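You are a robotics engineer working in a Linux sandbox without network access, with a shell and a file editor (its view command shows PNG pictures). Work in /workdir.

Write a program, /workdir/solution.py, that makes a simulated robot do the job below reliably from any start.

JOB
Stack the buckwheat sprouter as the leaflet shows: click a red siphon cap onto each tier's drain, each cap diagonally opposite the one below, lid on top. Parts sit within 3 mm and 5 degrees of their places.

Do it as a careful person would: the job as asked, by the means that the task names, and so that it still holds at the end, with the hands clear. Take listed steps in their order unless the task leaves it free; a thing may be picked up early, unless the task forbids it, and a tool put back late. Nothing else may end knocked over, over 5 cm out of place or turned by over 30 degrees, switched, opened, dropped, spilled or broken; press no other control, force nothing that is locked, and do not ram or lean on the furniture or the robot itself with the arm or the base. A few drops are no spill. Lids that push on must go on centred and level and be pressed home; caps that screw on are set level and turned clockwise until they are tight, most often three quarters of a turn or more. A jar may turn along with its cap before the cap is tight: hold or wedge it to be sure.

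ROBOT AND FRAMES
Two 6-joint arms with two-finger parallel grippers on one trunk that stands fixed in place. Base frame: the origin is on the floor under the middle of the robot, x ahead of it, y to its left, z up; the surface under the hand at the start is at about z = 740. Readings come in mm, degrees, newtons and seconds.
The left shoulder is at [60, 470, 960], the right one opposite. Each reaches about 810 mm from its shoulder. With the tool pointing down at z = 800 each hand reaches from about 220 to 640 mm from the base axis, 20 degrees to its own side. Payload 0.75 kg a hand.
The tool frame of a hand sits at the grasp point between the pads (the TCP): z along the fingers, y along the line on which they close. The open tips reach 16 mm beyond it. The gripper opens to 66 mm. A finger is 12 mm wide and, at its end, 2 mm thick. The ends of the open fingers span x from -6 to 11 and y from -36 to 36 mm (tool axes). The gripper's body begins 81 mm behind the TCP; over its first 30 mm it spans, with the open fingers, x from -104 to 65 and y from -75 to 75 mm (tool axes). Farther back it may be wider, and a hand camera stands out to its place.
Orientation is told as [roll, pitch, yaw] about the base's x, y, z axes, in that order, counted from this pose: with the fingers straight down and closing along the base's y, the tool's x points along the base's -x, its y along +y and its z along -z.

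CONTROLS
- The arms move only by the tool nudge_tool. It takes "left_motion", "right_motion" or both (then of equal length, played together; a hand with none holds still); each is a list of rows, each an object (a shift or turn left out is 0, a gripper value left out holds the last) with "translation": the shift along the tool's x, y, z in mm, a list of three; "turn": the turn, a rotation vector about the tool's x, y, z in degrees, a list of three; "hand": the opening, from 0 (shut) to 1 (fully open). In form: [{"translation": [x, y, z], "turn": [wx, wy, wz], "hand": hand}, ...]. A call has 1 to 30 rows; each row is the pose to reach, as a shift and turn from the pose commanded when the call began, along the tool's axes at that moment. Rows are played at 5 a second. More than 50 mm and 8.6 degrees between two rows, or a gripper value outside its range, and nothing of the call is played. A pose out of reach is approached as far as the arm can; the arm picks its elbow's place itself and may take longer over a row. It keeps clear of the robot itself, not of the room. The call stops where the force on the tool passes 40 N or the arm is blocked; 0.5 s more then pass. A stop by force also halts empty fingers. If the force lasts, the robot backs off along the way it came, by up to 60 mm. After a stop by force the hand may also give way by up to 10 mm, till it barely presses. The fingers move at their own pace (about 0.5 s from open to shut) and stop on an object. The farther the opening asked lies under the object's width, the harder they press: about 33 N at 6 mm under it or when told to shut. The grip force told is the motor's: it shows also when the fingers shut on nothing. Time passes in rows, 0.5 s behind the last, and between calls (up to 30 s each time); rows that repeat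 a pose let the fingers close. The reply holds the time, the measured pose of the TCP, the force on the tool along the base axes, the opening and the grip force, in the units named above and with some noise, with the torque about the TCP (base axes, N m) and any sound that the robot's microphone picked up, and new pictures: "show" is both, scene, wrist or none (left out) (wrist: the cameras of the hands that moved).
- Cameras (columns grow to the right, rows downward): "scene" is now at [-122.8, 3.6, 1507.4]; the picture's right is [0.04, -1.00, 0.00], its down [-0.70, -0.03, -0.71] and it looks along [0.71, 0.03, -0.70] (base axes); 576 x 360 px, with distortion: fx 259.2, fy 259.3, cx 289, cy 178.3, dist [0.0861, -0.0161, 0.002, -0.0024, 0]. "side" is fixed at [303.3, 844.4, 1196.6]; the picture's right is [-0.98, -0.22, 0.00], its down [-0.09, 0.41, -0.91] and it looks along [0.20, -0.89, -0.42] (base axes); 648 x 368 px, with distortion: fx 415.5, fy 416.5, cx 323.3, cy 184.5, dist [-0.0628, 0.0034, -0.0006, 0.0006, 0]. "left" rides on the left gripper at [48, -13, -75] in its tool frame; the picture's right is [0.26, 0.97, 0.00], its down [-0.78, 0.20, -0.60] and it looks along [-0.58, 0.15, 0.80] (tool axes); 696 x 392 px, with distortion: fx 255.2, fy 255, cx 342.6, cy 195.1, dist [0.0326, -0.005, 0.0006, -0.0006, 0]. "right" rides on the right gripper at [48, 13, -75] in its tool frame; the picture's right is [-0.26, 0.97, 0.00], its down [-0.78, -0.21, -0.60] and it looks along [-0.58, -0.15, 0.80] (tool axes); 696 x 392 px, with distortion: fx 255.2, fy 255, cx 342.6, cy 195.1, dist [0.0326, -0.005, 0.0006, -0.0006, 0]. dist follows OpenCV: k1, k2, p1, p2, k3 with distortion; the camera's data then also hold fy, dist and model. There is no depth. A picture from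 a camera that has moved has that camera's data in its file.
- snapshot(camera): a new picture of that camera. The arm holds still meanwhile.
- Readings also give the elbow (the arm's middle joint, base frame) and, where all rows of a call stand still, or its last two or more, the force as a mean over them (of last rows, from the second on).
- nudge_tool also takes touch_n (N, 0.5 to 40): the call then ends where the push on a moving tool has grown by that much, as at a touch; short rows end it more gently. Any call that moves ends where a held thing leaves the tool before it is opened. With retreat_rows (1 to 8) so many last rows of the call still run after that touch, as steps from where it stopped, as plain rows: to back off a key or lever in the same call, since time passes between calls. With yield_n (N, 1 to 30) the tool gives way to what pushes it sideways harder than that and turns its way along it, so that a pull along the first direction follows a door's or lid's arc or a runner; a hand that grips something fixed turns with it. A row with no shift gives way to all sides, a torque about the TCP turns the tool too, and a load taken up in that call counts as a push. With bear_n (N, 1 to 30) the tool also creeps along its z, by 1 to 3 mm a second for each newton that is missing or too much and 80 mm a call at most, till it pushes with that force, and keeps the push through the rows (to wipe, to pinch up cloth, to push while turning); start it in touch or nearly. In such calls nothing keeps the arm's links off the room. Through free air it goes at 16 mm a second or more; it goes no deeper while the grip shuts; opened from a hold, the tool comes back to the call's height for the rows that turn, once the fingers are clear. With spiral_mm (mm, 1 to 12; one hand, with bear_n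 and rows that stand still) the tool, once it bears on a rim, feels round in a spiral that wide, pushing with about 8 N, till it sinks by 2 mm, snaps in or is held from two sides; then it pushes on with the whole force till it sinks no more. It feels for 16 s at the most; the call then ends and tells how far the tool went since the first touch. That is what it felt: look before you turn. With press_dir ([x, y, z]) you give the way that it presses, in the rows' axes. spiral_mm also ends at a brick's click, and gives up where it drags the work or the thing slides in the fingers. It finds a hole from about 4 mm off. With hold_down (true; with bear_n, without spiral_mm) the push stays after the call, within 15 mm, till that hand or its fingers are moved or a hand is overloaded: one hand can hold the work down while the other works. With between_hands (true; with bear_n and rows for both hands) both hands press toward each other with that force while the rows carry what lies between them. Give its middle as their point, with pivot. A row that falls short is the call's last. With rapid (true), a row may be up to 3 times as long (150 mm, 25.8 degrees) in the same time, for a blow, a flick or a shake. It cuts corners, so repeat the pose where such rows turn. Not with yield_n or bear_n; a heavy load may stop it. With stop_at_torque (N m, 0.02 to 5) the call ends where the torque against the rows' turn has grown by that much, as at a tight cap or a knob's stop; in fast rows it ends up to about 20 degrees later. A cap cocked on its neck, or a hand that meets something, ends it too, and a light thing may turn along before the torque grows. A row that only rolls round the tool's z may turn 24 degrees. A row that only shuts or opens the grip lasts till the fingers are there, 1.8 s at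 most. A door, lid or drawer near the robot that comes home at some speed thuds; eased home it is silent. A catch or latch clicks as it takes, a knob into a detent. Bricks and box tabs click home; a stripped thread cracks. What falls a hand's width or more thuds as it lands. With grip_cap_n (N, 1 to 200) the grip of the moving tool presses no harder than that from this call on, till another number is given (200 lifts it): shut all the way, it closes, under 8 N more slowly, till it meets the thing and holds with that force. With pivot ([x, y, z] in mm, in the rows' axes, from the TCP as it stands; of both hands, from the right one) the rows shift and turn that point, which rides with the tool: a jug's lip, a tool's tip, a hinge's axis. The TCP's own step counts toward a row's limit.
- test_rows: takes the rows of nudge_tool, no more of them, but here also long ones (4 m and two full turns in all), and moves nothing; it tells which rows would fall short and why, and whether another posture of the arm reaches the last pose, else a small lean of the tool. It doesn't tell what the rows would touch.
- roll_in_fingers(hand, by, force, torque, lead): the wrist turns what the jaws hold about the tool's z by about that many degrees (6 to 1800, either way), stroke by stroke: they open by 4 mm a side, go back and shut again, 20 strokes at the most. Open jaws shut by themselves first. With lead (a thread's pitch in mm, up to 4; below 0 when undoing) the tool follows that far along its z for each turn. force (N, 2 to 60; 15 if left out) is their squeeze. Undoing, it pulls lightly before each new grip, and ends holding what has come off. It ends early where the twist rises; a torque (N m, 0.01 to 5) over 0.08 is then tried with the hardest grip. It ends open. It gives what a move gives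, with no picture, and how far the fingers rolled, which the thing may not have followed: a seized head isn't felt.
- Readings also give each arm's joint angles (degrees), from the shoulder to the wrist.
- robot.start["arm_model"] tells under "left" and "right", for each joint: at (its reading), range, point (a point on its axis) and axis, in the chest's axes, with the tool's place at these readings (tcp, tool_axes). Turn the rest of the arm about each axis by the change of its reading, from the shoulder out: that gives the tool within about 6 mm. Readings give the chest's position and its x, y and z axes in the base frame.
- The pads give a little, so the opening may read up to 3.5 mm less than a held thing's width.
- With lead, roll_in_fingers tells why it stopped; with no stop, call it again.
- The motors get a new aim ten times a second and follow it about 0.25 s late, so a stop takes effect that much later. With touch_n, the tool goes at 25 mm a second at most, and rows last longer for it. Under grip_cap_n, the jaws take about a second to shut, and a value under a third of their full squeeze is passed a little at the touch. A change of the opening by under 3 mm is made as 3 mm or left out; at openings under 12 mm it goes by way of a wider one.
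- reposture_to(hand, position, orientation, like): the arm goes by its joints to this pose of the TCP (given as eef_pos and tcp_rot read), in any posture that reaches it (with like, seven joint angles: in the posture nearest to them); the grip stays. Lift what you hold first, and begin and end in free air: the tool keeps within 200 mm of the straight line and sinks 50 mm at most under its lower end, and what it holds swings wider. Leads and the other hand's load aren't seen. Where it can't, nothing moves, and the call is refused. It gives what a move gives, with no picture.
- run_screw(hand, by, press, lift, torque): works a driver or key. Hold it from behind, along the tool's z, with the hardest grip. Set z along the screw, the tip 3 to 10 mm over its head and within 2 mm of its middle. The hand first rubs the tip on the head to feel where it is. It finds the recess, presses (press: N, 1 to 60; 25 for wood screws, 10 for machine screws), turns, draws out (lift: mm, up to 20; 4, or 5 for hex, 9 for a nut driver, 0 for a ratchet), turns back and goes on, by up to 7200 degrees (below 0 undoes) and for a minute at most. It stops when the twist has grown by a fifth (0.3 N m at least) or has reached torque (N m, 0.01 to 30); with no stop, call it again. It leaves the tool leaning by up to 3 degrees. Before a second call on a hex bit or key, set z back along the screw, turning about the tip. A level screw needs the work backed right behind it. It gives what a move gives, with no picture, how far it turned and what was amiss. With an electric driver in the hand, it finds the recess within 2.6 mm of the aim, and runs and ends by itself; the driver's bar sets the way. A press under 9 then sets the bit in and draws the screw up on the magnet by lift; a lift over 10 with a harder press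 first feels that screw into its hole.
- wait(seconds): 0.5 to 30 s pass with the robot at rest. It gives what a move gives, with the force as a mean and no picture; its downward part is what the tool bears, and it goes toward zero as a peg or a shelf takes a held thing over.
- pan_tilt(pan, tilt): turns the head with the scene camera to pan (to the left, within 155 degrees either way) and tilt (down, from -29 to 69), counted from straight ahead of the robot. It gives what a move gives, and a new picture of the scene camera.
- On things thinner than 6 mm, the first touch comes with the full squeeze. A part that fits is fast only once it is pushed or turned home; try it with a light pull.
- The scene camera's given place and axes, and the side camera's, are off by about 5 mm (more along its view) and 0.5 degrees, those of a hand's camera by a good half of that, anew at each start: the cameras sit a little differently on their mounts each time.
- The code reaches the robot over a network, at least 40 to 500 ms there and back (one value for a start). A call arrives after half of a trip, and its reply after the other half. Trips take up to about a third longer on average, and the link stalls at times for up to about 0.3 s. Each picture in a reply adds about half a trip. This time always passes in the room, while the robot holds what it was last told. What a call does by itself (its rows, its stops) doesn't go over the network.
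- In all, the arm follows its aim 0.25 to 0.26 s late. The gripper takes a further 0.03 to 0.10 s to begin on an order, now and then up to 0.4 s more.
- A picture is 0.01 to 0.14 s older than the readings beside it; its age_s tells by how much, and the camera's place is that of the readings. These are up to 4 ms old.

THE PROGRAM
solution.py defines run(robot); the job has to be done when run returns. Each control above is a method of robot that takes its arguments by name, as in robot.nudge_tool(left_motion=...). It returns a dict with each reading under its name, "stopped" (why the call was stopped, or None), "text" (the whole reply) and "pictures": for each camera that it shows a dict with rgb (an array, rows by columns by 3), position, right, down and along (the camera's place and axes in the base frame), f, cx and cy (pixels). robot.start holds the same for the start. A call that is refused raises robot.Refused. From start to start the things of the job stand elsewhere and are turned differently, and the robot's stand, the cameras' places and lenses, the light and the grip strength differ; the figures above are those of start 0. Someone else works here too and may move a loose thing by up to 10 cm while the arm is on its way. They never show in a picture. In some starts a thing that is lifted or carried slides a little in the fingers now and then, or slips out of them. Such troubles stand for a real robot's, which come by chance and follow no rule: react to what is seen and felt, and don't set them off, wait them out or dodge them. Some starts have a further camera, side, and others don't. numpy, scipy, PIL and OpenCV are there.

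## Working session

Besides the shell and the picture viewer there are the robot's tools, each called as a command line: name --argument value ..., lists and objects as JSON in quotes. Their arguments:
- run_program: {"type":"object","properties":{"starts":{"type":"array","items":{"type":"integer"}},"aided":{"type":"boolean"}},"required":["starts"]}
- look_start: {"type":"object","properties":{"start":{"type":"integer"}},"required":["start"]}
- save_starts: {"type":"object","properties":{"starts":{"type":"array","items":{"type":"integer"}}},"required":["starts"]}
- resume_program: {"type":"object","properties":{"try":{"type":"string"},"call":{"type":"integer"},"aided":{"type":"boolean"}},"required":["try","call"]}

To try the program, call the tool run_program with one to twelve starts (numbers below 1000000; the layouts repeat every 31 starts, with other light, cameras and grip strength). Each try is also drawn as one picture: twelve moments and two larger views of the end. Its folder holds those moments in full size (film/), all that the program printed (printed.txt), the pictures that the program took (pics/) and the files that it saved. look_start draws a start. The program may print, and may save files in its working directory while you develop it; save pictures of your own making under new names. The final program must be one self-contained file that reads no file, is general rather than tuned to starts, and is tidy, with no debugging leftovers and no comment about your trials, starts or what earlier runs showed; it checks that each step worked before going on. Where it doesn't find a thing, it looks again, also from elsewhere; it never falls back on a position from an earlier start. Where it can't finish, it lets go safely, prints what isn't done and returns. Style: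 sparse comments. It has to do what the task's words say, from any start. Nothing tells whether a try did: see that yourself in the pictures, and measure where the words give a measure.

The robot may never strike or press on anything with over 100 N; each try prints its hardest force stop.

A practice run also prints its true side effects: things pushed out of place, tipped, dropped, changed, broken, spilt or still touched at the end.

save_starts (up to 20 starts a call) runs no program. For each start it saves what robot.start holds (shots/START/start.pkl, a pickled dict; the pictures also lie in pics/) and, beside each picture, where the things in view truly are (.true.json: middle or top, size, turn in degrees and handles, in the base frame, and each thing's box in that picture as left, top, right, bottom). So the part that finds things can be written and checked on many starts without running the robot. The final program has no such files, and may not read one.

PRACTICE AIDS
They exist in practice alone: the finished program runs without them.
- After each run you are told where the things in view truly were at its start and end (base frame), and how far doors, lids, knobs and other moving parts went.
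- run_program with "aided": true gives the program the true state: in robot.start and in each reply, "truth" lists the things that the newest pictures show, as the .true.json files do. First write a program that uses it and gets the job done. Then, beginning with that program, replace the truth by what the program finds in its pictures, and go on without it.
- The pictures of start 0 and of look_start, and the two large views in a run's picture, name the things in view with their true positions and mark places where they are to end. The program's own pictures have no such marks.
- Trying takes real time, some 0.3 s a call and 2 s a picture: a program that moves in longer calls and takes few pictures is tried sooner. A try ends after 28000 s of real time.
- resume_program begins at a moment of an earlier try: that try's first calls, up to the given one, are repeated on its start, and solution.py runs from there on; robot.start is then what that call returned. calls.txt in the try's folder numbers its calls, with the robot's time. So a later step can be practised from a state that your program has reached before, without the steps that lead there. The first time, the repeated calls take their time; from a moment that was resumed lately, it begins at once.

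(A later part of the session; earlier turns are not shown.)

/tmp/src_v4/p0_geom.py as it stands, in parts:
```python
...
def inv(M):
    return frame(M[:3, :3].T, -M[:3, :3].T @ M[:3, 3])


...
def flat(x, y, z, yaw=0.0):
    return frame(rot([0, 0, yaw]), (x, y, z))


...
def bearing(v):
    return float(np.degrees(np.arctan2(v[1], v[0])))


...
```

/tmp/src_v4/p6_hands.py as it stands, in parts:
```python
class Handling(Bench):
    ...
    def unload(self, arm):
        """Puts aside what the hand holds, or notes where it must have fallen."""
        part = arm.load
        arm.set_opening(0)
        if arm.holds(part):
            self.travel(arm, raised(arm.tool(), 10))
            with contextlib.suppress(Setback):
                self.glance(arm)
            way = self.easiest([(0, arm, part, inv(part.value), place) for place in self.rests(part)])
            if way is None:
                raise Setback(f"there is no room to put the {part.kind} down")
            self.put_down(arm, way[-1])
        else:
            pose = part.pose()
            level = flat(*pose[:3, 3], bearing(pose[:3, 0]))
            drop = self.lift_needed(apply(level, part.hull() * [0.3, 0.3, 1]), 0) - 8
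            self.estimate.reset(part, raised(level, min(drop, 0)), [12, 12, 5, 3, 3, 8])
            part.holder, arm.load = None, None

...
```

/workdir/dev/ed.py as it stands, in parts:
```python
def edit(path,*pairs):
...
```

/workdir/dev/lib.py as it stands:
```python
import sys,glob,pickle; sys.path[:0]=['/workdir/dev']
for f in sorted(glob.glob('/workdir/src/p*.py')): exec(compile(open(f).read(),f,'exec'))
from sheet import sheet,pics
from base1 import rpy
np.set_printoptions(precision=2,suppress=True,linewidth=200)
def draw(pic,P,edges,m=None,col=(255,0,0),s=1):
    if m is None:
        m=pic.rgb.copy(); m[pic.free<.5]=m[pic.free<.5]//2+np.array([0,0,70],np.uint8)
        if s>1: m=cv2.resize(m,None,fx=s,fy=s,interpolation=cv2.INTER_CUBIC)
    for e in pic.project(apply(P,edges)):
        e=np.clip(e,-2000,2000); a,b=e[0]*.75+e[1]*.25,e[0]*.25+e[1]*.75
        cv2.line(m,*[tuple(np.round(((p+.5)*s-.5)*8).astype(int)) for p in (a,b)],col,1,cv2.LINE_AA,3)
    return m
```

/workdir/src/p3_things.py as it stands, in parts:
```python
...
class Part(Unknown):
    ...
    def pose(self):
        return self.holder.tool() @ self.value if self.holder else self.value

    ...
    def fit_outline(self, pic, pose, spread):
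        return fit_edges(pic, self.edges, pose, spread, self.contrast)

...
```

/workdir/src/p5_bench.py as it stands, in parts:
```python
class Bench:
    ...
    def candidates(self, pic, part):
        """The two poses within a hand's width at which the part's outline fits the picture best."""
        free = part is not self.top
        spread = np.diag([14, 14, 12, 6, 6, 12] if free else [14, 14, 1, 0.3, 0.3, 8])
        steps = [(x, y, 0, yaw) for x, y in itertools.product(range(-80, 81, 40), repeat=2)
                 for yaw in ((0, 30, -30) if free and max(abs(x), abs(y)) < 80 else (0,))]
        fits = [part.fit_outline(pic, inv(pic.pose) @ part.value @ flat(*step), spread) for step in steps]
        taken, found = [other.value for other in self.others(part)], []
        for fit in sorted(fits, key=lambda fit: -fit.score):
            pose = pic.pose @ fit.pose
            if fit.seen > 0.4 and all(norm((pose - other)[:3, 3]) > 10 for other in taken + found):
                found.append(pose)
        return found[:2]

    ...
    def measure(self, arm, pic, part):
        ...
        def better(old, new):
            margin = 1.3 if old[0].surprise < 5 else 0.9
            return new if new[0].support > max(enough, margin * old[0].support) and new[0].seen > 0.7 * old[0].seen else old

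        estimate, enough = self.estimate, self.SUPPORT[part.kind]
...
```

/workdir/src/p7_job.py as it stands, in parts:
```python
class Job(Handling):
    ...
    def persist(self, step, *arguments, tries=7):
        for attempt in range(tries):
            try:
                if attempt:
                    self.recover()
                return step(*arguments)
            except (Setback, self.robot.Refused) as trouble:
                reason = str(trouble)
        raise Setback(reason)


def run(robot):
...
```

```bash
cd /workdir/dev; python3 v.py 024_start39 f 28 30 32 36 37 38; cat ../src/p3_things.py
```

```text
class Unknown:
    """A pose, or six joint offsets, that the estimate keeps track of."""

    value = None

    def stepped(self, six):
        return self.value + six if self.value.ndim == 1 else self.value @ step_of(six)


class Part(Unknown):
    def __init__(self, kind):
        self.kind, self.height = kind, HEIGHT[kind]
        self.half = CAP_RADIUS if kind == "cap" else HALF
        self.contrast = {"tier": white_inside, "cap": red_inside}.get(kind, green_inside)
        self.holder, self.seeds, self.inspected = None, None, False

    def pose(self):
        return self.holder.tool() @ self.value if self.holder else self.value

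    def middle(self):
        return apply(self.pose(), -self.height / 2 * UP)

    def edges(self, eye):
        if self.kind == "cap":
            return cylinder_edges(eye, CAP_RADIUS, self.height, 1.5)
        if self.kind == "lid":
            return lid_edges(eye)
        return box_edges(eye, self.height - FOOT * (self.kind == "tier"))

    def hull(self):
        if self.kind == "cap":
            ring = CAP_RADIUS * np.array([heading(a) for a in range(0, 360, 30)])
        else:
            ring = square_edges(HALF, 0, count=6, length=HALF)[:, 0]
        return np.concatenate([ring, ring - self.height * UP])

    def fit_outline(self, pic, pose, spread):
        return fit_edges(pic, self.edges, pose, spread, self.contrast)

    def fit(self, pic, pose, spread):
        if self.seeds is not None:
            return fit_seeds(pic, self.seeds, pose, spread)
        fit = self.fit_outline(pic, pose, spread)
        if self.kind == "tier":
            plausible = drain_corner(pic, fit.pose) is not None
        else:
            mask, least = (red_mask, 0.5) if self.kind == "cap" else (green_mask, 0.25)
            plausible = share(pic, mask, apply(fit.pose, self.hull())) > least
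        return fit if plausible and fit.seen > 0.04 else fit._replace(support=0)

    def learn_seeds(self, pic, view):
        pattern, shown = seed_pattern(pic, view)
        self.seeds = pattern if self.seeds is None else np.where(shown, pattern, self.seeds)


class Estimate:
    """A Kalman filter over the arms' joint offsets, the cameras' mounts and the parts' poses."""

    def __init__(self):
        self.members, self.cov = [], np.zeros((0, 0))

    def index(self, *members):
        return np.concatenate([6 * self.members.index(m) + np.arange(6) for m in members])

    def reset(self, member, value, sigma):
        if member not in self.members:
            self.members.append(member)
            self.cov = np.pad(self.cov, (0, 6))
        i = self.index(member)
        self.cov[i], self.cov[:, i] = 0, 0
        self.loosen(member, sigma)
        member.value = value
        return member

    def loosen(self, member, sigma):
        i, sigma = self.index(member), np.array(sigma, float)
        self.cov[np.ix_(i, i)] += sigma @ sigma.T if sigma.ndim == 2 else np.diag(sigma ** 2)

    def turn(self, member, R):
        """Renames a symmetric part's axes."""
        i, change = self.index(member), np.kron(np.eye(2), R)
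        member.value = member.value @ frame(R)
        self.cov[i] = change.T @ self.cov[i]
        self.cov[:, i] = self.cov[:, i] @ change

    def predict(self, relation, members, noise):
        """The pose that relation gives, its covariance, and its covariance with the state."""
        pose, columns = relation(), []
        for member in members:
            kept = member.value
            for six in 1e-3 * np.eye(6):
                member.value = member.stepped(six)
                columns.append(six_of(inv(pose) @ relation()) / 1e-3)
                member.value = kept
        i = self.index(*members)
        cross = self.cov[:, i] @ columns
        return pose, cross[i].T @ columns + np.diag(np.square(noise)), cross

    def correct(self, prediction, fit):
        pose, before, cross = prediction
        gain = cross @ np.linalg.inv(before)
        after = np.linalg.inv(np.linalg.inv(before) + fit.info)
        self.cov -= gain @ (before - after) @ gain.T
        self.cov = (self.cov + self.cov.T) / 2
        for member, six in zip(self.members, (gain @ six_of(inv(pose) @ fit.pose)).reshape(-1, 6)):
            member.value = member.stepped(six)

    def assume(self, member, value, sigma):
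        """Takes it as measured, to within sigma, that a part has this pose."""
        prediction = pose, before, _ = self.predict(lambda: member.value, [member], np.full(6, 0.01))
        noise = np.diag(np.square(sigma))
        step = before @ np.linalg.solve(before + noise, six_of(inv(pose) @ value))
        self.correct(prediction, Fit(pose @ step_of(step), np.linalg.inv(noise)))


def peaks(image, places, least, apart):
    while image.max() > least:
        place = places.reshape(-1, 2)[image.argmax()]
        image = image * (norm(places - place) > apart)
        yield place


def spot_parts(pic, with_basin):
    """Kinds and rough poses of the parts that lie on the table in an overview picture."""
    def fitted(kind, place):
        part = Part(kind)
        z = (TABLE if kind == "basin" else TRAY) + part.height
        fit = max((fit_edges(pic, part.edges, inv(pic.pose) @ flat(*place, z, yaw), np.diag([10, 10, 2, 0.5, 0.5, 12]),
                             part.contrast) for yaw in (0, 30, 60)), key=lambda f: f.score)
        pose = pic.pose @ fit.pose
        return fit.support, flat(*pose[:2, 3], z, bearing(pose[:3, 0]))

    x, y = np.meshgrid(np.arange(210, 740, 2.0), np.arange(-640, 640, 2.0), indexing="ij")
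    places = np.stack([x, y], -1)
    pixels = pic.project(apply(inv(pic.pose), np.stack([x, y, np.full_like(x, TABLE + 14)], -1)))
    top, free = np.log(sample(pic.smooth, pixels) + 8), sample(pic.free, pixels) > 0.99
    red, green, _ = np.moveaxis(top - np.median(top[free], 0), -1, 0)
    warmth = blur((red - green) * free, 1)

    for place in peaks(blur(warmth < -0.25, 20), places, 0.5, 110):
        support, pose = fitted("lid", place)
        yield ("lid", pose) if support > 0.63 or not with_basin else ("basin", fitted("basin", place)[1])
    for place in peaks(blur((warmth > 0.04) & (warmth < 0.2) & (red > -0.7), 18), places, 0.5, 100):
        support, pose = fitted("tier", place)
        if support > 0.35:
            yield "tier", pose
    spots = cv2.morphologyEx(warmth, cv2.MORPH_TOPHAT, np.ones((25, 25)))
    for place in peaks(np.minimum(blur(spots, 2), warmth), places, 0.3, 26):
        yield "cap", flat(*place, TRAY + HEIGHT["cap"])


def cap_posture(pics, middle):
    """The pose of a cap that stands, lies or is upside down at about this place, from several pictures of it."""
    cap, ring = Part("cap"), np.array([heading(a) for a in range(0, 360, 30)])

    def rate(pic, pose):
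        fit = cap.fit_outline(pic, inv(pic.pose) @ pose, np.diag([3, 3, 3, 2, 2, 0]))
        eye, score = inv(fit.pose)[:3, 3], fit.support
        for z, hollow in ((0, -1), (-cap.height, 1)):
            if hollow * unit(eye - z * UP)[2] < -0.3:
                bore, edge = (sample(pic.smooth, pic.project(apply(fit.pose, r * ring + z * UP)))[:, 0] for r in (2, 6))
                score += hollow * np.clip(np.log(np.median(edge) / bore.mean()) - 0.1, -0.1, 0.1)
        return score

    turns = [np.eye(3), DOWN] + [rot([0, 0, a]) @ rot([0, 90, 0]) for a in range(0, 360, 10)]
    poses = [frame(R, middle + cap.height / 2 * R[:, 2]) for R in turns]
    return max(poses, key=lambda pose: np.mean([rate(pic, pose) for pic in pics]) + 0.03 * pose[2, 2])


def cap_height(pic, view):
    """How far above its home a cap stands on a tier's drain; infinite where there is none."""
    wall = np.array(list(itertools.product([HALF], (-HALF, HALF), (0, FLOOR))))
    for k in sides_facing(inv(view)[:3, 3]):
        pic.hide(apply(view, wall @ QUARTERS[k].T), 4)
    home = view @ frame(p=CAP_HOME)
    fit = Part("cap").fit(pic, home, np.diag([0.3, 0.3, 4, 0.5, 0.5, 0]))
    return (inv(home) @ fit.pose)[2, 3] if fit.support > 0.35 else np.inf


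def basin_offset(pic, lid):
    """Where the basin's middle lies under the stacked lid, in the lid's axes; None unless two sides show."""
    view = lid.fit(pic, inv(pic.pose) @ lid.value, np.diag([2, 2, 2, 0.25, 0.25, 1])).pose
    foot = view @ frame(p=(TABLE - lid.value[2, 3]) * UP)
    sides = sides_facing(inv(view)[:3, 3], 15)
    if len(sides) < 2:
        return None
    edges = square_edges(HALF, 0, sides, 12)
    fit = fit_edges(pic, lambda eye: edges, foot, np.diag([2.5, 2.5, 0.1, 0, 0, 0.7]), green_inside)
    return (inv(foot) @ fit.pose)[:3, 3] if fit.support > 0.3 and fit.seen > 0.65 else None
```

View /tmp/a.png

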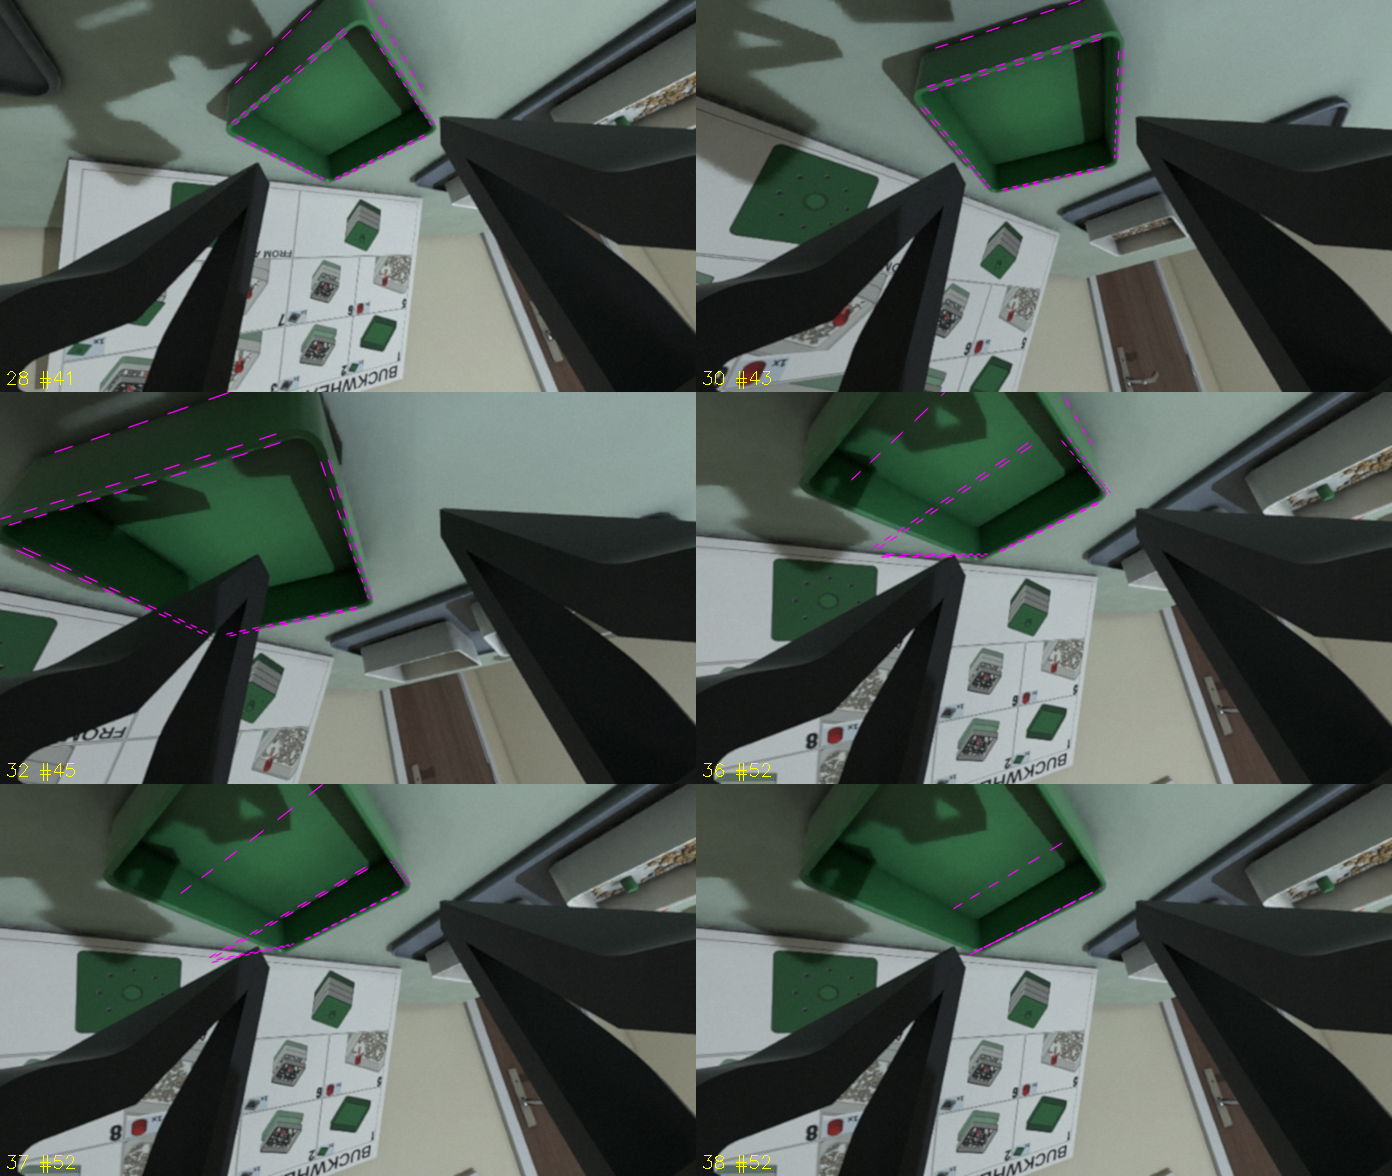

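```bash
cd /workdir; cat src/p1_vision.py
```

```text
class Picture:
    """A camera picture with its lens; points are given in the camera's axes."""

    def __init__(self, data):
        self.rgb = np.ascontiguousarray(data["rgb"], np.uint8)
        self.focal = np.array([data["f"], data.get("fy", data["f"])])
        self.centre = np.array([data["cx"], data["cy"]])
        self.dist = np.array(data.get("dist", np.zeros(5)), float)
        axes = np.array([data["right"], data["down"], data["along"]]).T
        self.pose = frame(Rotation.from_matrix(axes).as_matrix(), data["position"])
        self.smooth = cv2.GaussianBlur(self.rgb.astype(np.float32), (0, 0), 0.6)
        self.free = np.ones(self.rgb.shape[:2], np.float32)

    def project(self, points):
        z = np.maximum(points[..., 2], 5.0)
        x, y = points[..., 0] / z, points[..., 1] / z
        k1, k2, p1, p2, k3 = self.dist
        r = np.minimum(x * x + y * y, 3.0)
        radial = 1 + r * (k1 + r * (k2 + r * k3))
        u = x * radial + 2 * p1 * x * y + p2 * (r + 2 * x * x)
        v = y * radial + 2 * p2 * x * y + p1 * (r + 2 * y * y)
        return np.stack([u, v], -1) * self.focal + self.centre

    def rays(self, pixels):
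        p = (np.reshape(pixels, (-1, 1, 2)) - self.centre) / self.focal
        p = cv2.undistortPoints(p, np.eye(3), self.dist)[:, 0]
        return np.c_[p, np.ones(len(p))]

    def outline(self, points, margin=0):
        mask = np.zeros(self.free.shape, np.uint8)
        hull = cv2.convexHull(np.round(np.clip(self.project(points), -4000, 4000)).astype(np.int32))
        cv2.fillPoly(mask, [hull], 1)
        if margin:
            cv2.polylines(mask, [hull], True, 1, 2 * margin + 1)
        return mask > 0

    def hide(self, points, margin=2):
        self.free[self.outline(points, margin)] = 0


def sample(image, pixels):
    p = np.ascontiguousarray(pixels, np.float32).reshape(len(pixels), -1, 2)
    return cv2.remap(image, p, None, cv2.INTER_LINEAR).reshape(pixels.shape[:-1] + image.shape[2:])


def pieces(a, b, count):
    p = np.linspace(a, b, count + 1)
    return np.stack([p[:-1], p[1:]], 1)


def dark_inside(slope):
    return -slope.mean(-1)


def white_inside(slope):
    s = slope @ [0.5, 0.1, 0.4]
    return np.maximum(s, -0.25 * s)


def green_inside(slope):
    s = slope @ [-0.8, 1.5, -0.7]
    return np.maximum(s, -0.25 * s)


def red_inside(slope):
    return slope @ [0.7, -0.7, -0.3]


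def dark_green_inside(slope):
    return slope @ [-0.77, 0.43, -0.17]


def edge_peaks(pic, ends, reach, contrast):
    """For each piece of edge: the offsets across it at which the picture has an edge, and their weights."""
    along = ends[:, 1] - ends[:, 0]
    normal = unit(along[:, ::-1] * [1, -1])
    taps = ends[:, :1] + along[:, None] * np.linspace(0.05, 0.95, 9)[:, None]
    offsets = np.arange(-reach - 1, reach + 1.25, 0.5)
    pixels = taps[:, None] + normal[:, None, None] * offsets[:, None, None]
    values = sample(pic.smooth, pixels).mean(2)
    free = sample(pic.free, pixels[:, :, ::4]).min(2) > 0.99
    free = free[:, :-4] & free[:, 4:]
    s = contrast(values[:, 2:] - values[:, :-2])
    a, b, c = s[:, :-2], s[:, 1:-1], s[:, 2:]
    over = np.maximum(b / (values[:, 2:-2].mean(-1) + 25) - 0.012, 0)
    weight = ((b > a) & (b >= c) & free) * over / (over + 0.03)
    where = offsets[2:-2] + 0.25 * np.clip((a - c) / np.minimum(a - 2 * b + c, -1e-6), -1, 1)
    return normal, where, weight, free


Fit = collections.namedtuple("Fit", "pose info support seen score surprise", defaults=(1, 1, 0, 0))


def fit_edges(pic, model, pose, spread, contrast):
    """Fits a model's edges to the picture. pose is the guess in camera axes, and the columns of
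    spread are its likely errors as steps in the model's axes."""
    def linearise(P, width):
        edges = model(inv(P)[:3, 3])
        ends = pic.project(apply(P, edges))
        normal, where, weight, free = edge_peaks(pic, ends, width, contrast)
        mid = edges.mean(1)
        moved = pic.project(np.array([apply(P @ s, mid) for s in TINY_STEPS])) - pic.project(apply(P, mid))
        return (moved * normal).sum(-1).T / 1e-3, where, weight, free

    def search(x, width, count):
        J, _, weight, free = linearise(pose @ step_of(spread @ x), width)
        J = J @ spread
        rng = np.random.default_rng(0)
        size = spread.shape[1]
        used = J[free.any(1)]
        metric = used.T @ used / max(len(used), 1)

        def jitter(pixels, n):
            shape = np.linalg.cholesky(np.linalg.inv(metric / pixels ** 2 + np.eye(size)))
            return rng.normal(size=(n, size)) @ shape.T

        def score(X):
            index = np.clip(np.rint(2 * (X @ J.T + width)).astype(int), 0, table.shape[1] - 1)
            return table[np.arange(len(J)), index].sum(1) - 0.3 * ((X + x) ** 2).sum(1)

        X = jitter(width / 2, 10 * count)
        X[0] = 0
        for blur, keep in ((5, count), (2.5, count // 2), (1.2, count // 4)):
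            table = 0.3 * ~free
            for shift in range(-int(4 * blur), int(4 * blur) + 1):
                table = np.maximum(table, np.roll(weight, shift, 1) * np.exp(-0.125 * (shift / blur) ** 2))
            table[:, [0, -1]] = 0
            s = score(X)
            best = np.argsort(-s)[:keep]
            X, s = X[best], s[best]
            for k in range(30):
                Y = X + jitter(blur * (0.8, 0.4, 0.2)[k % 3], len(X))
                t = score(Y)
                X[t > s], s = Y[t > s], np.maximum(s, t)
        found = []
        for d in X[np.argsort(-s)]:
            if all((d - e) @ metric @ (d - e) > 2 for e in found):
                found.append(d)
        return [x + d for d in found]

    def polish(x):
        for pixels in (1.5, 1.0, 0.65, 0.65):
            J, where, weight, free = linearise(pose @ step_of(spread @ x), 3)
            soft = np.hypot(pixels, 0.25 * norm(J[:, :3]))[:, None]
            A, d = J @ spread, np.zeros(len(x))
            rows = np.arange(len(J))
            for _ in range(3):
                near = weight * np.exp(-0.5 * ((where - (A @ d)[:, None]) / soft) ** 2)
                pick = near.argmax(1)
                w = near[rows, pick]
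                d = np.linalg.solve(A.T @ (A * w[:, None]) + np.eye(len(x)), A.T @ (w * where[rows, pick]) - x)
            x = x + d
        seen = free[:, free.shape[1] // 2]
        return Fit(pose @ step_of(spread @ x), J.T @ (J * w[:, None]), w[seen].sum() / max(seen.sum(), 1),
                   seen.mean(), w[seen].sum() + 0.3 * (~seen).sum() - 0.2 * len(w) - 0.3 * x @ x, norm(x))

    J, _, _, free = linearise(pose, 3)
    reach = int(np.clip(3 * norm(J @ spread)[free.any(1)].max(initial=0), 7, 70))
    starts = search(np.zeros(spread.shape[1]), reach, 200)
    if reach > 12:
        starts = [y for x in starts[:4] for y in search(x, 9, 60)[:2]]
    return max((polish(x) for x in starts[:8]), key=lambda fit: fit.score)


TINY_STEPS = [step_of(s) for s in 1e-3 * np.eye(6)]
QUARTERS = [rot([0, 0, 90 * k]) for k in range(4)]


def finger_points(opening, side, rise):
    """Corners of a finger's cross-section, rise mm above its tip, in tool axes."""
    y, z = opening / 2, 15.7 - rise
    outer, inner = y + 1.7 + 0.446 * min(rise, 55), y + 0.101 * rise
    near, far = 8.37 + 0.197 * rise, -1.54 - 0.361 * rise
    return np.array([[near, outer, z], [near, inner, z], [far, inner, z], [far, outer, z]]) * [1, side, 1]


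def finger_edges(opening):
    edges = []
    for side in (1, -1):
        tip, low, middle, high = (finger_points(opening, side, rise) for rise in (0, 2, 26, 55))
        chain = [pieces(middle[0], low[0], 8), pieces(tip[1], tip[2], 5)[1:-1], pieces(low[2], high[2], 12)]
        edges.append(np.concatenate(chain)[:, ::side])
    return np.concatenate(edges)


def finger_bodies(opening):
    ring = np.array([heading(a) for a in range(0, 360, 20)])
    for side in (1, -1):
        yield np.concatenate([finger_points(opening, side, rise) for rise in (0, 50, 75)])
        yield np.array([[13.5 + 14.5 * c, side * (opening / 2 + y), -53 + 14.5 * s] for c, s, _ in ring for y in (7, 29)])


def sides_facing(eye, by=0):
    return [k for k, quarter in enumerate(QUARTERS) if quarter[:, 0] @ eye > HALF + by]


def square_edges(half, z, sides=range(4), count=10, length=50):
    side = pieces([half, -length, z], [half, length, z], count)
    return np.concatenate([side[:0]] + [side @ QUARTERS[k].T for k in sides])


def box_edges(eye, outside):
    """Edges of an open square box that show from eye. Blur makes a distant rim look wider than it is."""
    edges = []
    for k, quarter in enumerate(QUARTERS):
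        rim, (out, along, _) = square_edges(HALF - WALL / 2, 0, [k]), quarter.T
        sight = eye - rim
        across = sight - (sight @ along)[..., None] * along
        smear = np.minimum(0.009 * norm(sight) * norm(across) / max(abs(eye[2]), 1), 4)
        half = (WALL ** 4 + smear[..., None] ** 4) ** 0.25 / 2 * out
        edges += [rim + half, (rim - half)[:, ::-1]]
    return np.concatenate(edges + [square_edges(HALF, -outside, sides_facing(eye, 8), 6)])


def lid_edges(eye):
    return np.concatenate([square_edges(HALF, -1.6 * (k in sides_facing(eye)), [k], 16) for k in range(4)])


def cylinder_edges(eye, radius, height, chamfer):
    """Outline of a cylinder with a chamfered top; its origin is the middle of its top."""
    def arc(first, last, r, z):
        points = np.array([heading(bearing(eye) + a) * r + z * UP for a in np.linspace(first, last, 9)])
        return np.stack([points[:-1], points[1:]], 1)

    grazing = np.degrees(np.arccos(min(1.0, radius / max(norm(eye[:2]), 1e-6))))
    foot = arc(-grazing, grazing - 360 * (eye[2] < -height), radius, -height)
    rim = (radius, -chamfer) if abs(eye[2]) > norm(eye[:2]) else (radius - chamfer, 0)
    top = arc(grazing, 360 * (eye[2] > 0) - grazing, *rim)
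    left, right, rise = foot[0, 0], foot[-1, 1], (height - chamfer) * UP
    return np.concatenate([foot, pieces(right, right + rise, 3), top, pieces(left + rise, left, 3)])


def drain_edges(eye):
    return cylinder_edges(eye, DRAIN_RADIUS, DRAIN_HEIGHT, 1.0)


def blur(image, sigma):
    return cv2.GaussianBlur(image.astype(np.float32), (0, 0), sigma, borderType=cv2.BORDER_CONSTANT)


SEED_BED = np.stack(np.meshgrid(*[np.arange(-56, 56.1, 0.5)] * 2, FLOOR), -1)[:, :, 0]


def seed_pattern(pic, view):
    """A tier's seeds as seen from above with the lighting taken out, and where they show."""
    eye = inv(view)[:3, 3]
    pixels = pic.project(apply(view, SEED_BED))
    at_rim = SEED_BED + (eye - SEED_BED) * FLOOR / (FLOOR - eye[2])
    shown = (sample(pic.free, pixels) > 0.99) & (np.maximum(abs(at_rim), abs(SEED_BED)).max(-1) < HALF - 4)
    pattern = np.log(sample(pic.smooth, pixels) + 8) @ [0.5, 0, -1]
    weight = blur(shown, 5) + 1e-6
    pattern = (pattern - blur(pattern * shown, 5) / weight) * shown
    return blur(pattern / np.sqrt(blur(pattern ** 2, 5) / weight + 0.002), 0.8), shown


def match_seeds(pic, reference, view, reach, size=12):
    """Points on the tier's floor and the pixels at which their seeds show."""
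    pattern, shown = seed_pattern(pic, view)
    reference, points, found = np.pad(reference, reach), [], []
    for i, j in itertools.product(range(size, len(pattern) - size, 8), repeat=2):
        patch, wide = (np.s_[i - size:i + size + n, j - size:j + size + n] for n in (1, 2 * reach + 1))
        if shown[patch].mean() > 0.8 and pattern[patch].std() > 0.4:
            score = cv2.matchTemplate(reference[wide], pattern[patch], cv2.TM_CCORR_NORMED)
            _, best, _, place = cv2.minMaxLoc(cv2.resize(score, None, fx=3, fy=3, interpolation=cv2.INTER_CUBIC))
            if best > 0.55:
                points.append(SEED_BED[i, j] + np.r_[(np.array(place) - 1) / 3 - reach, 0] / 2)
                found.append(SEED_BED[i, j])
    return np.reshape(points, (-1, 3)), pic.project(apply(view, np.reshape(found, (-1, 3))))


def fit_seeds(pic, reference, pose, spread):
    """Like fit_edges, but goes by the seeds, as they showed in an earlier picture of the tier."""
    x = np.zeros(spread.shape[1])
    for reach, widths in ((56, (50, 25, 12, 6, 3, 2)), (8, (4, 2, 1)), (4, (1, 1))):
        points, pixels = match_seeds(pic, reference, pose @ step_of(spread @ x), reach)
        for width in np.repeat(widths, 2):
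            P = pose @ step_of(spread @ x)
            here = pic.project(apply(P, points))
            J = np.array([(pic.project(apply(P @ s, points)) - here).ravel() for s in TINY_STEPS]).T / 1e-3
            agree = np.exp(-0.5 * (norm(pixels - here) / width) ** 2)
            A, w = J @ spread, np.repeat(agree, 2)
            x = x + np.linalg.solve(A.T @ (A * w[:, None]) + np.eye(len(x)), A.T @ (w * (pixels - here).ravel()) - x)
    return Fit(pose @ step_of(spread @ x), J.T @ (J * w[:, None]), agree.sum() / (len(agree) + 15), surprise=norm(x))


def tint(pic, points):
    """How much redder than green the picture is at these points."""
    red, green, _ = np.log(sample(pic.smooth, pic.project(points)).mean(0) + 8)
    return red - green


def drain_corner(pic, view):
    """The quarter turn that puts a tier's drain where the picture shows it, or None."""
    patch = list(itertools.product((-1.5, 0, 1.5), (-1.5, 0, 1.5), (-1, -3)))
    fits = [fit_edges(pic, drain_edges, view @ frame(quarter, quarter @ DRAIN), np.diag([1.5, 1.5, 1, 0.3, 0.3, 0]),
                      dark_green_inside) for quarter in QUARTERS]
    tints = np.array([tint(pic, apply(fit.pose, patch)) for fit in fits])
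    k = tints.argmin()
    return QUARTERS[k] if fits[k].support > 0.3 and tints[k] < np.median(tints) - 0.2 else None


def red_mask(pic):
    red = (np.log(pic.smooth + 8) @ [1, -1.6, 0.6] > 0.25) & (pic.free > 0.5)
    return cv2.morphologyEx(red.astype(np.uint8), cv2.MORPH_OPEN, np.ones((3, 3)))


def green_mask(pic):
    return np.log(pic.smooth + 8) @ [-1, 1, 0] > 0.2


def share(pic, mask, points):
    inside = pic.outline(points) & (pic.free > 0.5)
    return mask(pic)[inside].sum() / max(inside.sum(), 30)


def red_spots(pic):
    _, _, stats, middles = cv2.connectedComponentsWithStats(red_mask(pic))
    return middles[1:][stats[1:, cv2.CC_STAT_AREA] > 80]
```

```bash
cd /workdir; cat src/p0_geom.py src/p2_arm.py; cat dev/hook.py; cat dev/mg.py dev/al.py
```

```text
import collections
import contextlib
import itertools

import cv2
import numpy as np
from scipy.spatial.transform import Rotation

DOWN = np.diag([-1.0, 1.0, -1.0])
UP = np.array([0.0, 0.0, 1.0])
TABLE, TRAY, TRAY_RIM = 740.0, 744.0, 751.0
PLINTH_FRONT, PLINTH_TOP, TABLE_BACK = 172.0, 835.0, 700.0
TIP = np.array([3.4, 0.0, 15.7])

# A part's origin is the middle of its rim, plate or top.
HEIGHT = {"basin": 36.0, "tier": 38.0, "lid": 9.0, "cap": 19.5}
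HALF, WALL, FOOT, FLOOR = 59.0, 2.4, 6.0, -29.5
DRAIN = np.array([30.0, 30.0, -17.0])
DRAIN_RADIUS, DRAIN_HEIGHT = 3.85, 12.5
KNOB_RADIUS, KNOB_HEIGHT = 11.1, 24.0
CAP_RADIUS = 7.95
CAP_HOME = np.array([30.0, 30.0, -9.5])


class Setback(Exception):
    """A step did not work out."""


def rot(vector):
    return Rotation.from_rotvec(vector, degrees=True).as_matrix()


def rotvec(matrix):
    return Rotation.from_matrix(matrix).as_rotvec(degrees=True)


def frame(R=np.eye(3), p=(0, 0, 0)):
    M = np.eye(4)
    M[:3, :3], M[:3, 3] = R, p
    return M


def inv(M):
    return frame(M[:3, :3].T, -M[:3, :3].T @ M[:3, 3])


def apply(M, points):
    return np.asarray(points, float) @ M[:3, :3].T + M[:3, 3]


def step_of(six):
    return frame(rot(six[3:]), six[:3])


def six_of(M):
    return np.r_[M[:3, 3], rotvec(M[:3, :3])]


def flat(x, y, z, yaw=0.0):
    return frame(rot([0, 0, yaw]), (x, y, z))


def shifted(M, by):
    return frame(M[:3, :3], M[:3, 3] + by)


def raised(M, by):
    return shifted(M, by * UP)


def lean_of(M):
    return float(np.degrees(np.arccos(np.clip(M[2, 2], -1, 1))))


def bearing(v):
    return float(np.degrees(np.arctan2(v[1], v[0])))


def heading(angle):
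    return np.array([np.cos(np.radians(angle)), np.sin(np.radians(angle)), 0.0])


def wrap(angle, period=360.0):
    return (angle + period / 2) % period - period / 2


def norm(v):
    return np.linalg.norm(v, axis=-1)


def unit(v):
    return v / np.maximum(norm(v), 1e-9)[..., None]


class Chain:
    """The kinematics of one arm."""

    def __init__(self, start, name):
        model = start["arm_model"][name]
        chest = frame(np.array(start["chest axes"]).T, start["chest position"])
        self.used = [i for i, (low, high) in enumerate(model["range"]) if high > low]
        self.at = np.array(model["at"])[self.used]
        self.range = np.array(model["range"])[self.used]
        self.points = apply(chest, model["point"])[self.used]
        self.axes = unit(np.array(model["axis"])[self.used] @ chest[:3, :3].T)
        axes = Rotation.from_matrix(chest[:3, :3] @ np.array(model["tool_axes"]).T).as_matrix()
        self.tool = frame(axes, apply(chest, model["tcp"]))

    def pose_and_jacobian(self, q):
        A, axes, points = np.eye(4), [], []
        for axis, point, R in zip(self.axes, self.points, rot(self.axes * (q - self.at)[:, None])):
            axes.append(A[:3, :3] @ axis)
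            points.append(apply(A, point))
            A = A @ frame(R, point - R @ point)
        A = A @ self.tool
        return A, np.hstack([np.radians(np.cross(axes, A[:3, 3] - points)), axes]).T

    def pose(self, q):
        return self.pose_and_jacobian(q)[0]

    def solve(self, goal, q):
        for _ in range(40):
            A, J = self.pose_and_jacobian(q)
            error = np.r_[goal[:3, 3] - A[:3, 3], rotvec(goal[:3, :3] @ A[:3, :3].T)]
            if np.abs(error).max() < 2e-3:
                return q
            step = np.linalg.solve(J.T @ J + 1e-4 * np.eye(6), J.T @ error)
            q = q + step * min(1, 15 / np.abs(step).max())
        return None


# ---- development hook ----
import pickle, traceback, time
_L = {'calls': [], 'fits': [], 'pics': [], 'notes': []}
np.set_printoptions(precision=1, suppress=True, linewidth=200)
_K = {'sprouting tier': 'tier', 'sprouter lid': 'lid', 'sprouter drip basin': 'basin', 'siphon cap': 'cap'}
def note(*a):
    _L['notes'].append(f"#{len(_L['calls'])} " + ' '.join(map(str, a)))
def _truth(part):
    T = [t for t in (_L.get('truth') or []) if _K.get(t['name']) == part.kind]
    if not T: return ''
    t = min(T, key=lambda t: norm(np.array(t['centre']) - apply(part.pose(), [0, 0, -part.height / 2])))
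    return f"true {t['centre']} y{t['yaw']} t{t['tilt']}"
class _Proxy:
    def __init__(s, r): s.r = r; s.start = r.start; s.Refused = r.Refused
    def __getattr__(s, n):
        def call(**kw):
            rep = getattr(s.r, n)(**kw)
            _L['calls'].append((n, kw, {k: v for k, v in rep.items() if k != 'pictures'}))
            if rep.get('pictures'): _L['truth'] = rep.get('truth')
            for l in rep['text'].split('\n'):
                if not l.startswith(('left', 'right', 't:', 'chest', 'head', 'taken', 'truth')) and l.strip(): note('  |', l[:260])
            return rep
        return call
def _logfit(pic, f, pose, spread, edges, kind, held, text):
    if not hasattr(pic, 'no'):
        pic.no = len(_L['pics']); _L['pics'].append(dict(rgb=pic.rgb, focal=pic.focal, centre=pic.centre, dist=pic.dist, pose=pic.pose))
    if text: note(f"  fit{len(_L['fits'])} {kind}{'*' * held} {text} sup {f.support:.2f} seen {f.seen:.2f} chi {f.surprise:.1f}", six_of(inv(pose) @ f.pose))
    _L['fits'].append(dict(pic=pic.no, call=len(_L['calls']), guess=pose, pose=f.pose, spread=spread, info=f.info, edges=edges, free=np.packbits(pic.free > .5), support=f.support, seen=f.seen, kind=kind, held=held))
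_pf = Part.fit
def _partfit(s, pic, pose, spread):
    f = _pf(s, pic, pose, spread); g = _L['fits'][-1] if _L['fits'] else None
    quiet = g and g['pic'] == getattr(pic, 'no', -1) and np.allclose(g['guess'], pose) and f.support < g['support'] + .07
    _logfit(pic, f, pose, spread, s.edges(inv(f.pose)[:3, 3]), s.kind, bool(s.holder), '' if quiet else 'e' if s.seeds is None else 's'); return f
Part.fit = _partfit
_cp = cap_posture
def cap_posture(pics, middle):
    r = _cp(pics, middle); k = len(_L['fits'])
    for pic in pics:
        v = inv(pic.pose) @ r; _logfit(pic, Fit(v, None), v, None, Part('cap').edges(inv(v)[:3, 3]), 'posture', False, '')
    _L.setdefault('postures', []).append((list(range(k, len(_L['fits']))), middle, r, _L.get('truth'))); return r
def _wrap(cls, name, show=None):
    f = getattr(cls, name)
    def g(*a, **k):
        if not show: note(name.upper())
        r = f(*a, **k)
        if show: note(name, show(r, *a))
        return r
    setattr(cls, name, g)
for _n in ('fetch_basin', 'stack', 'fit_cap', 'survey', 'release', 'turn_cap', 'unload', 'push_cap', 'candidates'): _wrap(Job, _n)
_wrap(Job, 'easiest', lambda r, *a: r and f"{r[0].name} {r[1].kind} {r[1].middle()} from {r[0].polar(r[1].pose() @ r[2]).round()} to {r[0].polar(r[3] @ r[2]).round()}")
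_wrap(Job, 'inspect', lambda r, job, p: f"{p.kind} {p.inspected} {p.middle()} lean {lean_of(p.value):.0f} ax {bearing(p.value[:3, 2]):.0f} {_truth(p)}")
def _seat(r, job, p):
    m = min((six_of(inv(job.top.value @ s) @ p.pose()) for s in job.seats(p.kind)), key=norm)
    if norm(m[:2]) < 60: _L.setdefault('marks', []).append(f"{p.kind[0] if p.holder else '='}{m[2]:.0f}{'' if r else '!'}")
    return f"{r} {m} {_truth(p)}"
_wrap(Job, 'seated', _seat)
_wrap(Job, 'slant', lambda r, *a: _L.setdefault('marks', []).append(f"s({-r[0]:.1f},{-r[1]:.1f})") or f"{-a[0].top.value[:3, :3] @ r}")
def _low(r, arm, goal):
    if arm.load and arm.load.kind == 'cap': _L.setdefault('marks', []).append(f"c{arm.load.pose()[2, 3] - apply(_L['job'].top.value, CAP_HOME)[2]:.0f}")
    return f"{arm.tool()[:3, 3] - goal[:3, 3]} F {arm.force}"
_wrap(Arm, 'lower', _low)
_ch = cap_height
def cap_height(*a):
    r = _ch(*a); note('cap_height', round(r, 1)); _L.setdefault('marks', []).append(f"={r:.0f}"); return r
_fo = Arm.follow
def _follow(s, path, opening=None, free=True, **k):
    q0, lag = s.q, s.lag.copy(); _fo(s, path, opening, free, **k)
    _L.setdefault('moves', []).append((s.name, len(_L['calls']), len(path), free, s.joints_for(path[-2], s.q) if len(path) > 1 else q0, s.joints_for(path[-1], s.q), s.q, lag))
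Arm.follow = _follow
_init = Setback.__init__
def _sb(s, *a): note('SETBACK', *a); _init(s, *a)
Setback.__init__ = _sb
_ji = Job.__init__
def _jinit(s, r): _L['job'] = s; _ji(s, r)
Job.__init__ = _jinit
_run = run
def run(robot):
    t0 = time.process_time()
    try: _run(_Proxy(robot))
    except Exception: note(traceback.format_exc()); print('EXC', traceback.format_exc()[-60:])
    finally:
        job = _L.pop('job', None)
        for a in job.arms: note(a.name, 'offsets', a.offsets.value, 'mount', a.mount.value[:3, 3], 'lag', a.lag[1:].round(2).tolist())
        note('cpu', round(time.process_time() - t0))
        _L['start'] = {k: v for k, v in robot.start.items() if k != 'pictures'}
        open('notes.txt', 'w').write('\n'.join(_L['notes']) + '\n'); pickle.dump(_L, open('log.pkl', 'wb'))
import re,glob,sys,collections,numpy as np
S=collections.defaultdict(list); H=[]; X=collections.Counter()
for a in sys.argv[1:]:
  for p in sorted(glob.glob(f'/workdir/runs/{a}*/notes.txt')):
    N=open(p).read().split('\n'); run=p.split('/')[-2]; best={}
    if any('FAULT drop' in n for n in N): continue
    for i,n in enumerate(N):
        m=re.match(r'#(\d+) +fit(\d+) (\S+) (\w) sup (\S+) seen (\S+) chi (\S+)',n)
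        if m:
            k=m[3]+m[4]+('-on' if 'cap_height' in N[i+1] else ''); key=(m[1],k)
            best[key]=max(best.get(key,(-1,)),(float(m[5]),run[1:3]+'_'+run[9:],m[2]))
        if 'cap_height' in n: H.append((float(n.split()[-1]),'PUSH' in N[i+1]))
        for w in ('CANDIDATES','SURVEY'): X[w]+=w in n
        if re.search('inspect \w+ False',n): print(run,n[:90])
        if 'cpu' in n: X['runs']+=1
    for (c,k),v in best.items(): S[k].append(v)
for k,v in S.items(): v.sort(); print(k,len(v),'median',v[len(v)//2][0],' '.join(f'{a}:{b}:{c}' for a,b,c in v[:5]))
print('snapped',np.percentile([h for h,p in H if not p],[0,5,50,95,100]),'not',[h for h,p in H if p],X)
from v import *
def last(L,upto=None):
    for n,kw,r in L['calls'][:upto][::-1]:
        if r.get('truth'): yield r['truth']
def stack(T):
    b=[t for t in T if 'basin' in t['name']]
    if not b: return None
    b=np.array(b[0]['centre']); out=sorted((t['centre'][2],t['name'],np.array(t['centre'])[:2]-b[:2]) for t in T if t['name'] in('sprouting tier','sprouter lid') and norm(np.array(t['centre'])[:2]-b[:2])<12)
    return b,out
def show(T):
    s=stack(T)
    return s and f"b{s[0][0]:.0f},{s[0][1]:.0f} "+' '.join(f"({d[0]:.0f},{d[1]:.0f})" for z,n,d in s[1])
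if __name__=='__main__':
  for a in sys.argv[1:]:
    for run in sorted(glob.glob(f'/workdir/runs/{a}' if 'start' in a else f'/workdir/runs/{a}*')):
        L=load(run.split('/')[-1])
        if 'start' in a:
            p=None
            for i,(n,kw,r) in enumerate(L['calls']):
                s=r.get('truth') and show(r['truth'])
                if s and s!=p: print(i+1,'L' if 'left_motion' in kw else 'R',s); p=s
            print([n for n in L['notes'] if 'STACK' in n or 'FIT_CAP' in n or 'RELEASE' in n])
        else:
            T=next(T for T in last(L) if stack(T)); print(run.split('/')[-1],show(T),'max %.1f'%max(norm(d) for z,n,d in stack(T)[1]))
```

```bash
cd /workdir/dev; grep -n "fit2[3-9] " ../runs/024_start37/notes.txt ../runs/024_start38/notes.txt; python3 v.py 024_start37 f 25; cp /tmp/a.png /tmp/b.png; python3 v.py 024_start38 f 25; python3 -c "
import cv2,numpy as np
a=cv2.imread('/tmp/a.png');b=cv2.imread('/tmp/b.png');print(a.shape);cv2.imwrite('/tmp/a.png',np.hstack([b[:392,:696],a[:392,:696]]))"
```

```text
../runs/024_start37/notes.txt:14:#35   fit24 tier e sup 0.00 seen 1.00 chi 0.0 [-0.  0.  0. -0.  0. -0.]
../runs/024_start37/notes.txt:15:#35   fit25 tier e sup 0.00 seen 0.48 chi 0.5 [ 4.   1.2 -1.9 -0.2 -0.2 -0.2]
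../runs/024_start37/notes.txt:16:#37   fit26 tier e sup 0.55 seen 0.80 chi 1.4 [-1.4  4.8 -0.6  0.1  0.7 -0.3]
../runs/024_start38/notes.txt:14:#35   fit24 tier e sup 0.00 seen 0.95 chi 0.0 [-0.  0.  0. -0.  0. -0.]
../runs/024_start38/notes.txt:15:#35   fit25 tier e sup 0.00 seen 0.95 chi 1.1 [ -1.5 -12.3   1.3   1.4   0.3   1.4]
../runs/024_start38/notes.txt:16:#37   fit26 tier e sup 0.55 seen 0.81 chi 0.9 [-7.1  7.8  0.3  0.  -0.2  0.4]
(392, 696, 3)
```

View /tmp/a.png

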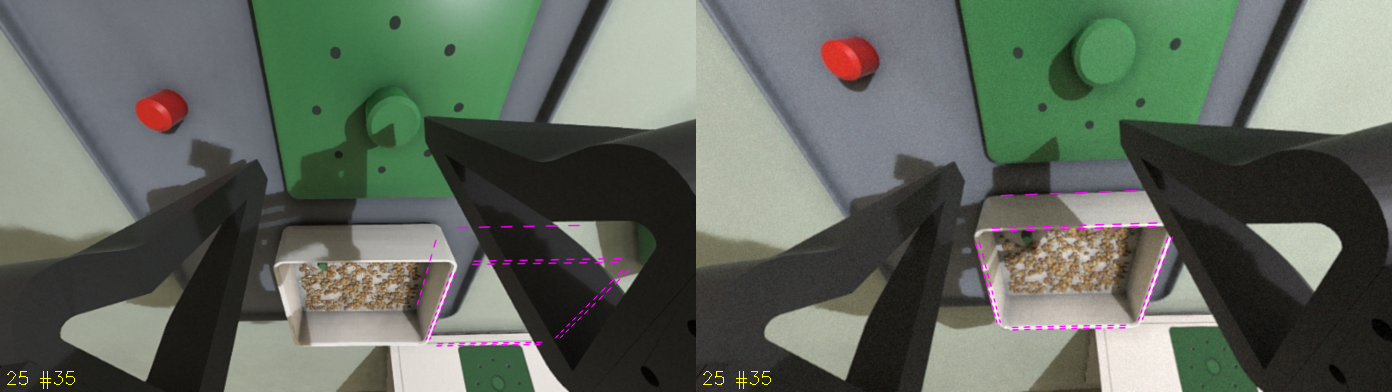

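```bash
cd /workdir/dev; cp -r ../src /tmp/src_v5; cat > /tmp/e.py <<'EOF'
from ed import edit
edit('src/p5_bench.py',
'''        fits = [part.fit_outline(pic, inv(pic.pose) @ part.value @ flat(*step), spread) for step in steps]
''','''        fits = [part.fit_outline(pic, inv(pic.pose) @ levelled(part.value) @ flat(*step), spread) for step in steps]
''',
'''            margin = 1.3 if old[0].surprise < 5 else 0.9
            return new if new[0].support > max(enough, margin * old[0].support) and new[0].seen > 0.7 * old[0].seen else old
''','''            a, b = old[0], new[0]
            stronger = b.support * b.seen > (1.3 if a.surprise < 5 else 0.9) * a.support * a.seen
            return new if stronger and b.support > enough and b.seen > 0.7 * a.seen else old
''')
edit('src/p0_geom.py',
'''def heading(angle):''','''def levelled(M):
    return flat(*M[:3, 3], bearing(M[:3, 0]))


def heading(angle):''')
edit('src/p6_hands.py',
'''            pose = part.pose()
            level = flat(*pose[:3, 3], bearing(pose[:3, 0]))
''','''            level = levelled(part.pose())
''')
edit('src/p7_job.py',
'''                reason = str(trouble)
''','''                reason = str(trouble)
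                for part in self.loose:
                    part.inspected &= attempt < 2
''')
EOF
PYTHONPATH=. python3 /tmp/e.py; cd ..; ./mk.sh dev; cat mk.sh; cat dev/st.py
```

```text
#!/bin/bash
# ./mk.sh dev [extra.py] | final
cd /workdir; if [ "$1" = final ]; then cat src/p*.py > solution.py; else cat src/p*.py dev/hook.py $2 > solution.py; fi; python3 dev/names.py; rm -rf __pycache__
from v import *
for run in sorted(glob.glob(f'/workdir/runs/{sys.argv[1]}*')):
    L=load(run.split('/')[-1]); s=''
    s=' '.join(L.get('marks',[]))
    print(run.split('/')[-1][4:],s,'snaps',sum('snap' in n for n in L['notes']))
    for n in L['notes']:
        if 'SETBACK' in n or 'PUSH' in n or 'TURN_' in n or 'FAULT' in n or 'Error' in n or ('heard' in n and 'snap' not in n) or 'PRINT' in n: print('    ',n.replace('; the commanded pose is now the measured one','')[-130:] if 'Error' in n else n.replace('; the commanded pose is now the measured one','')[:130])
```

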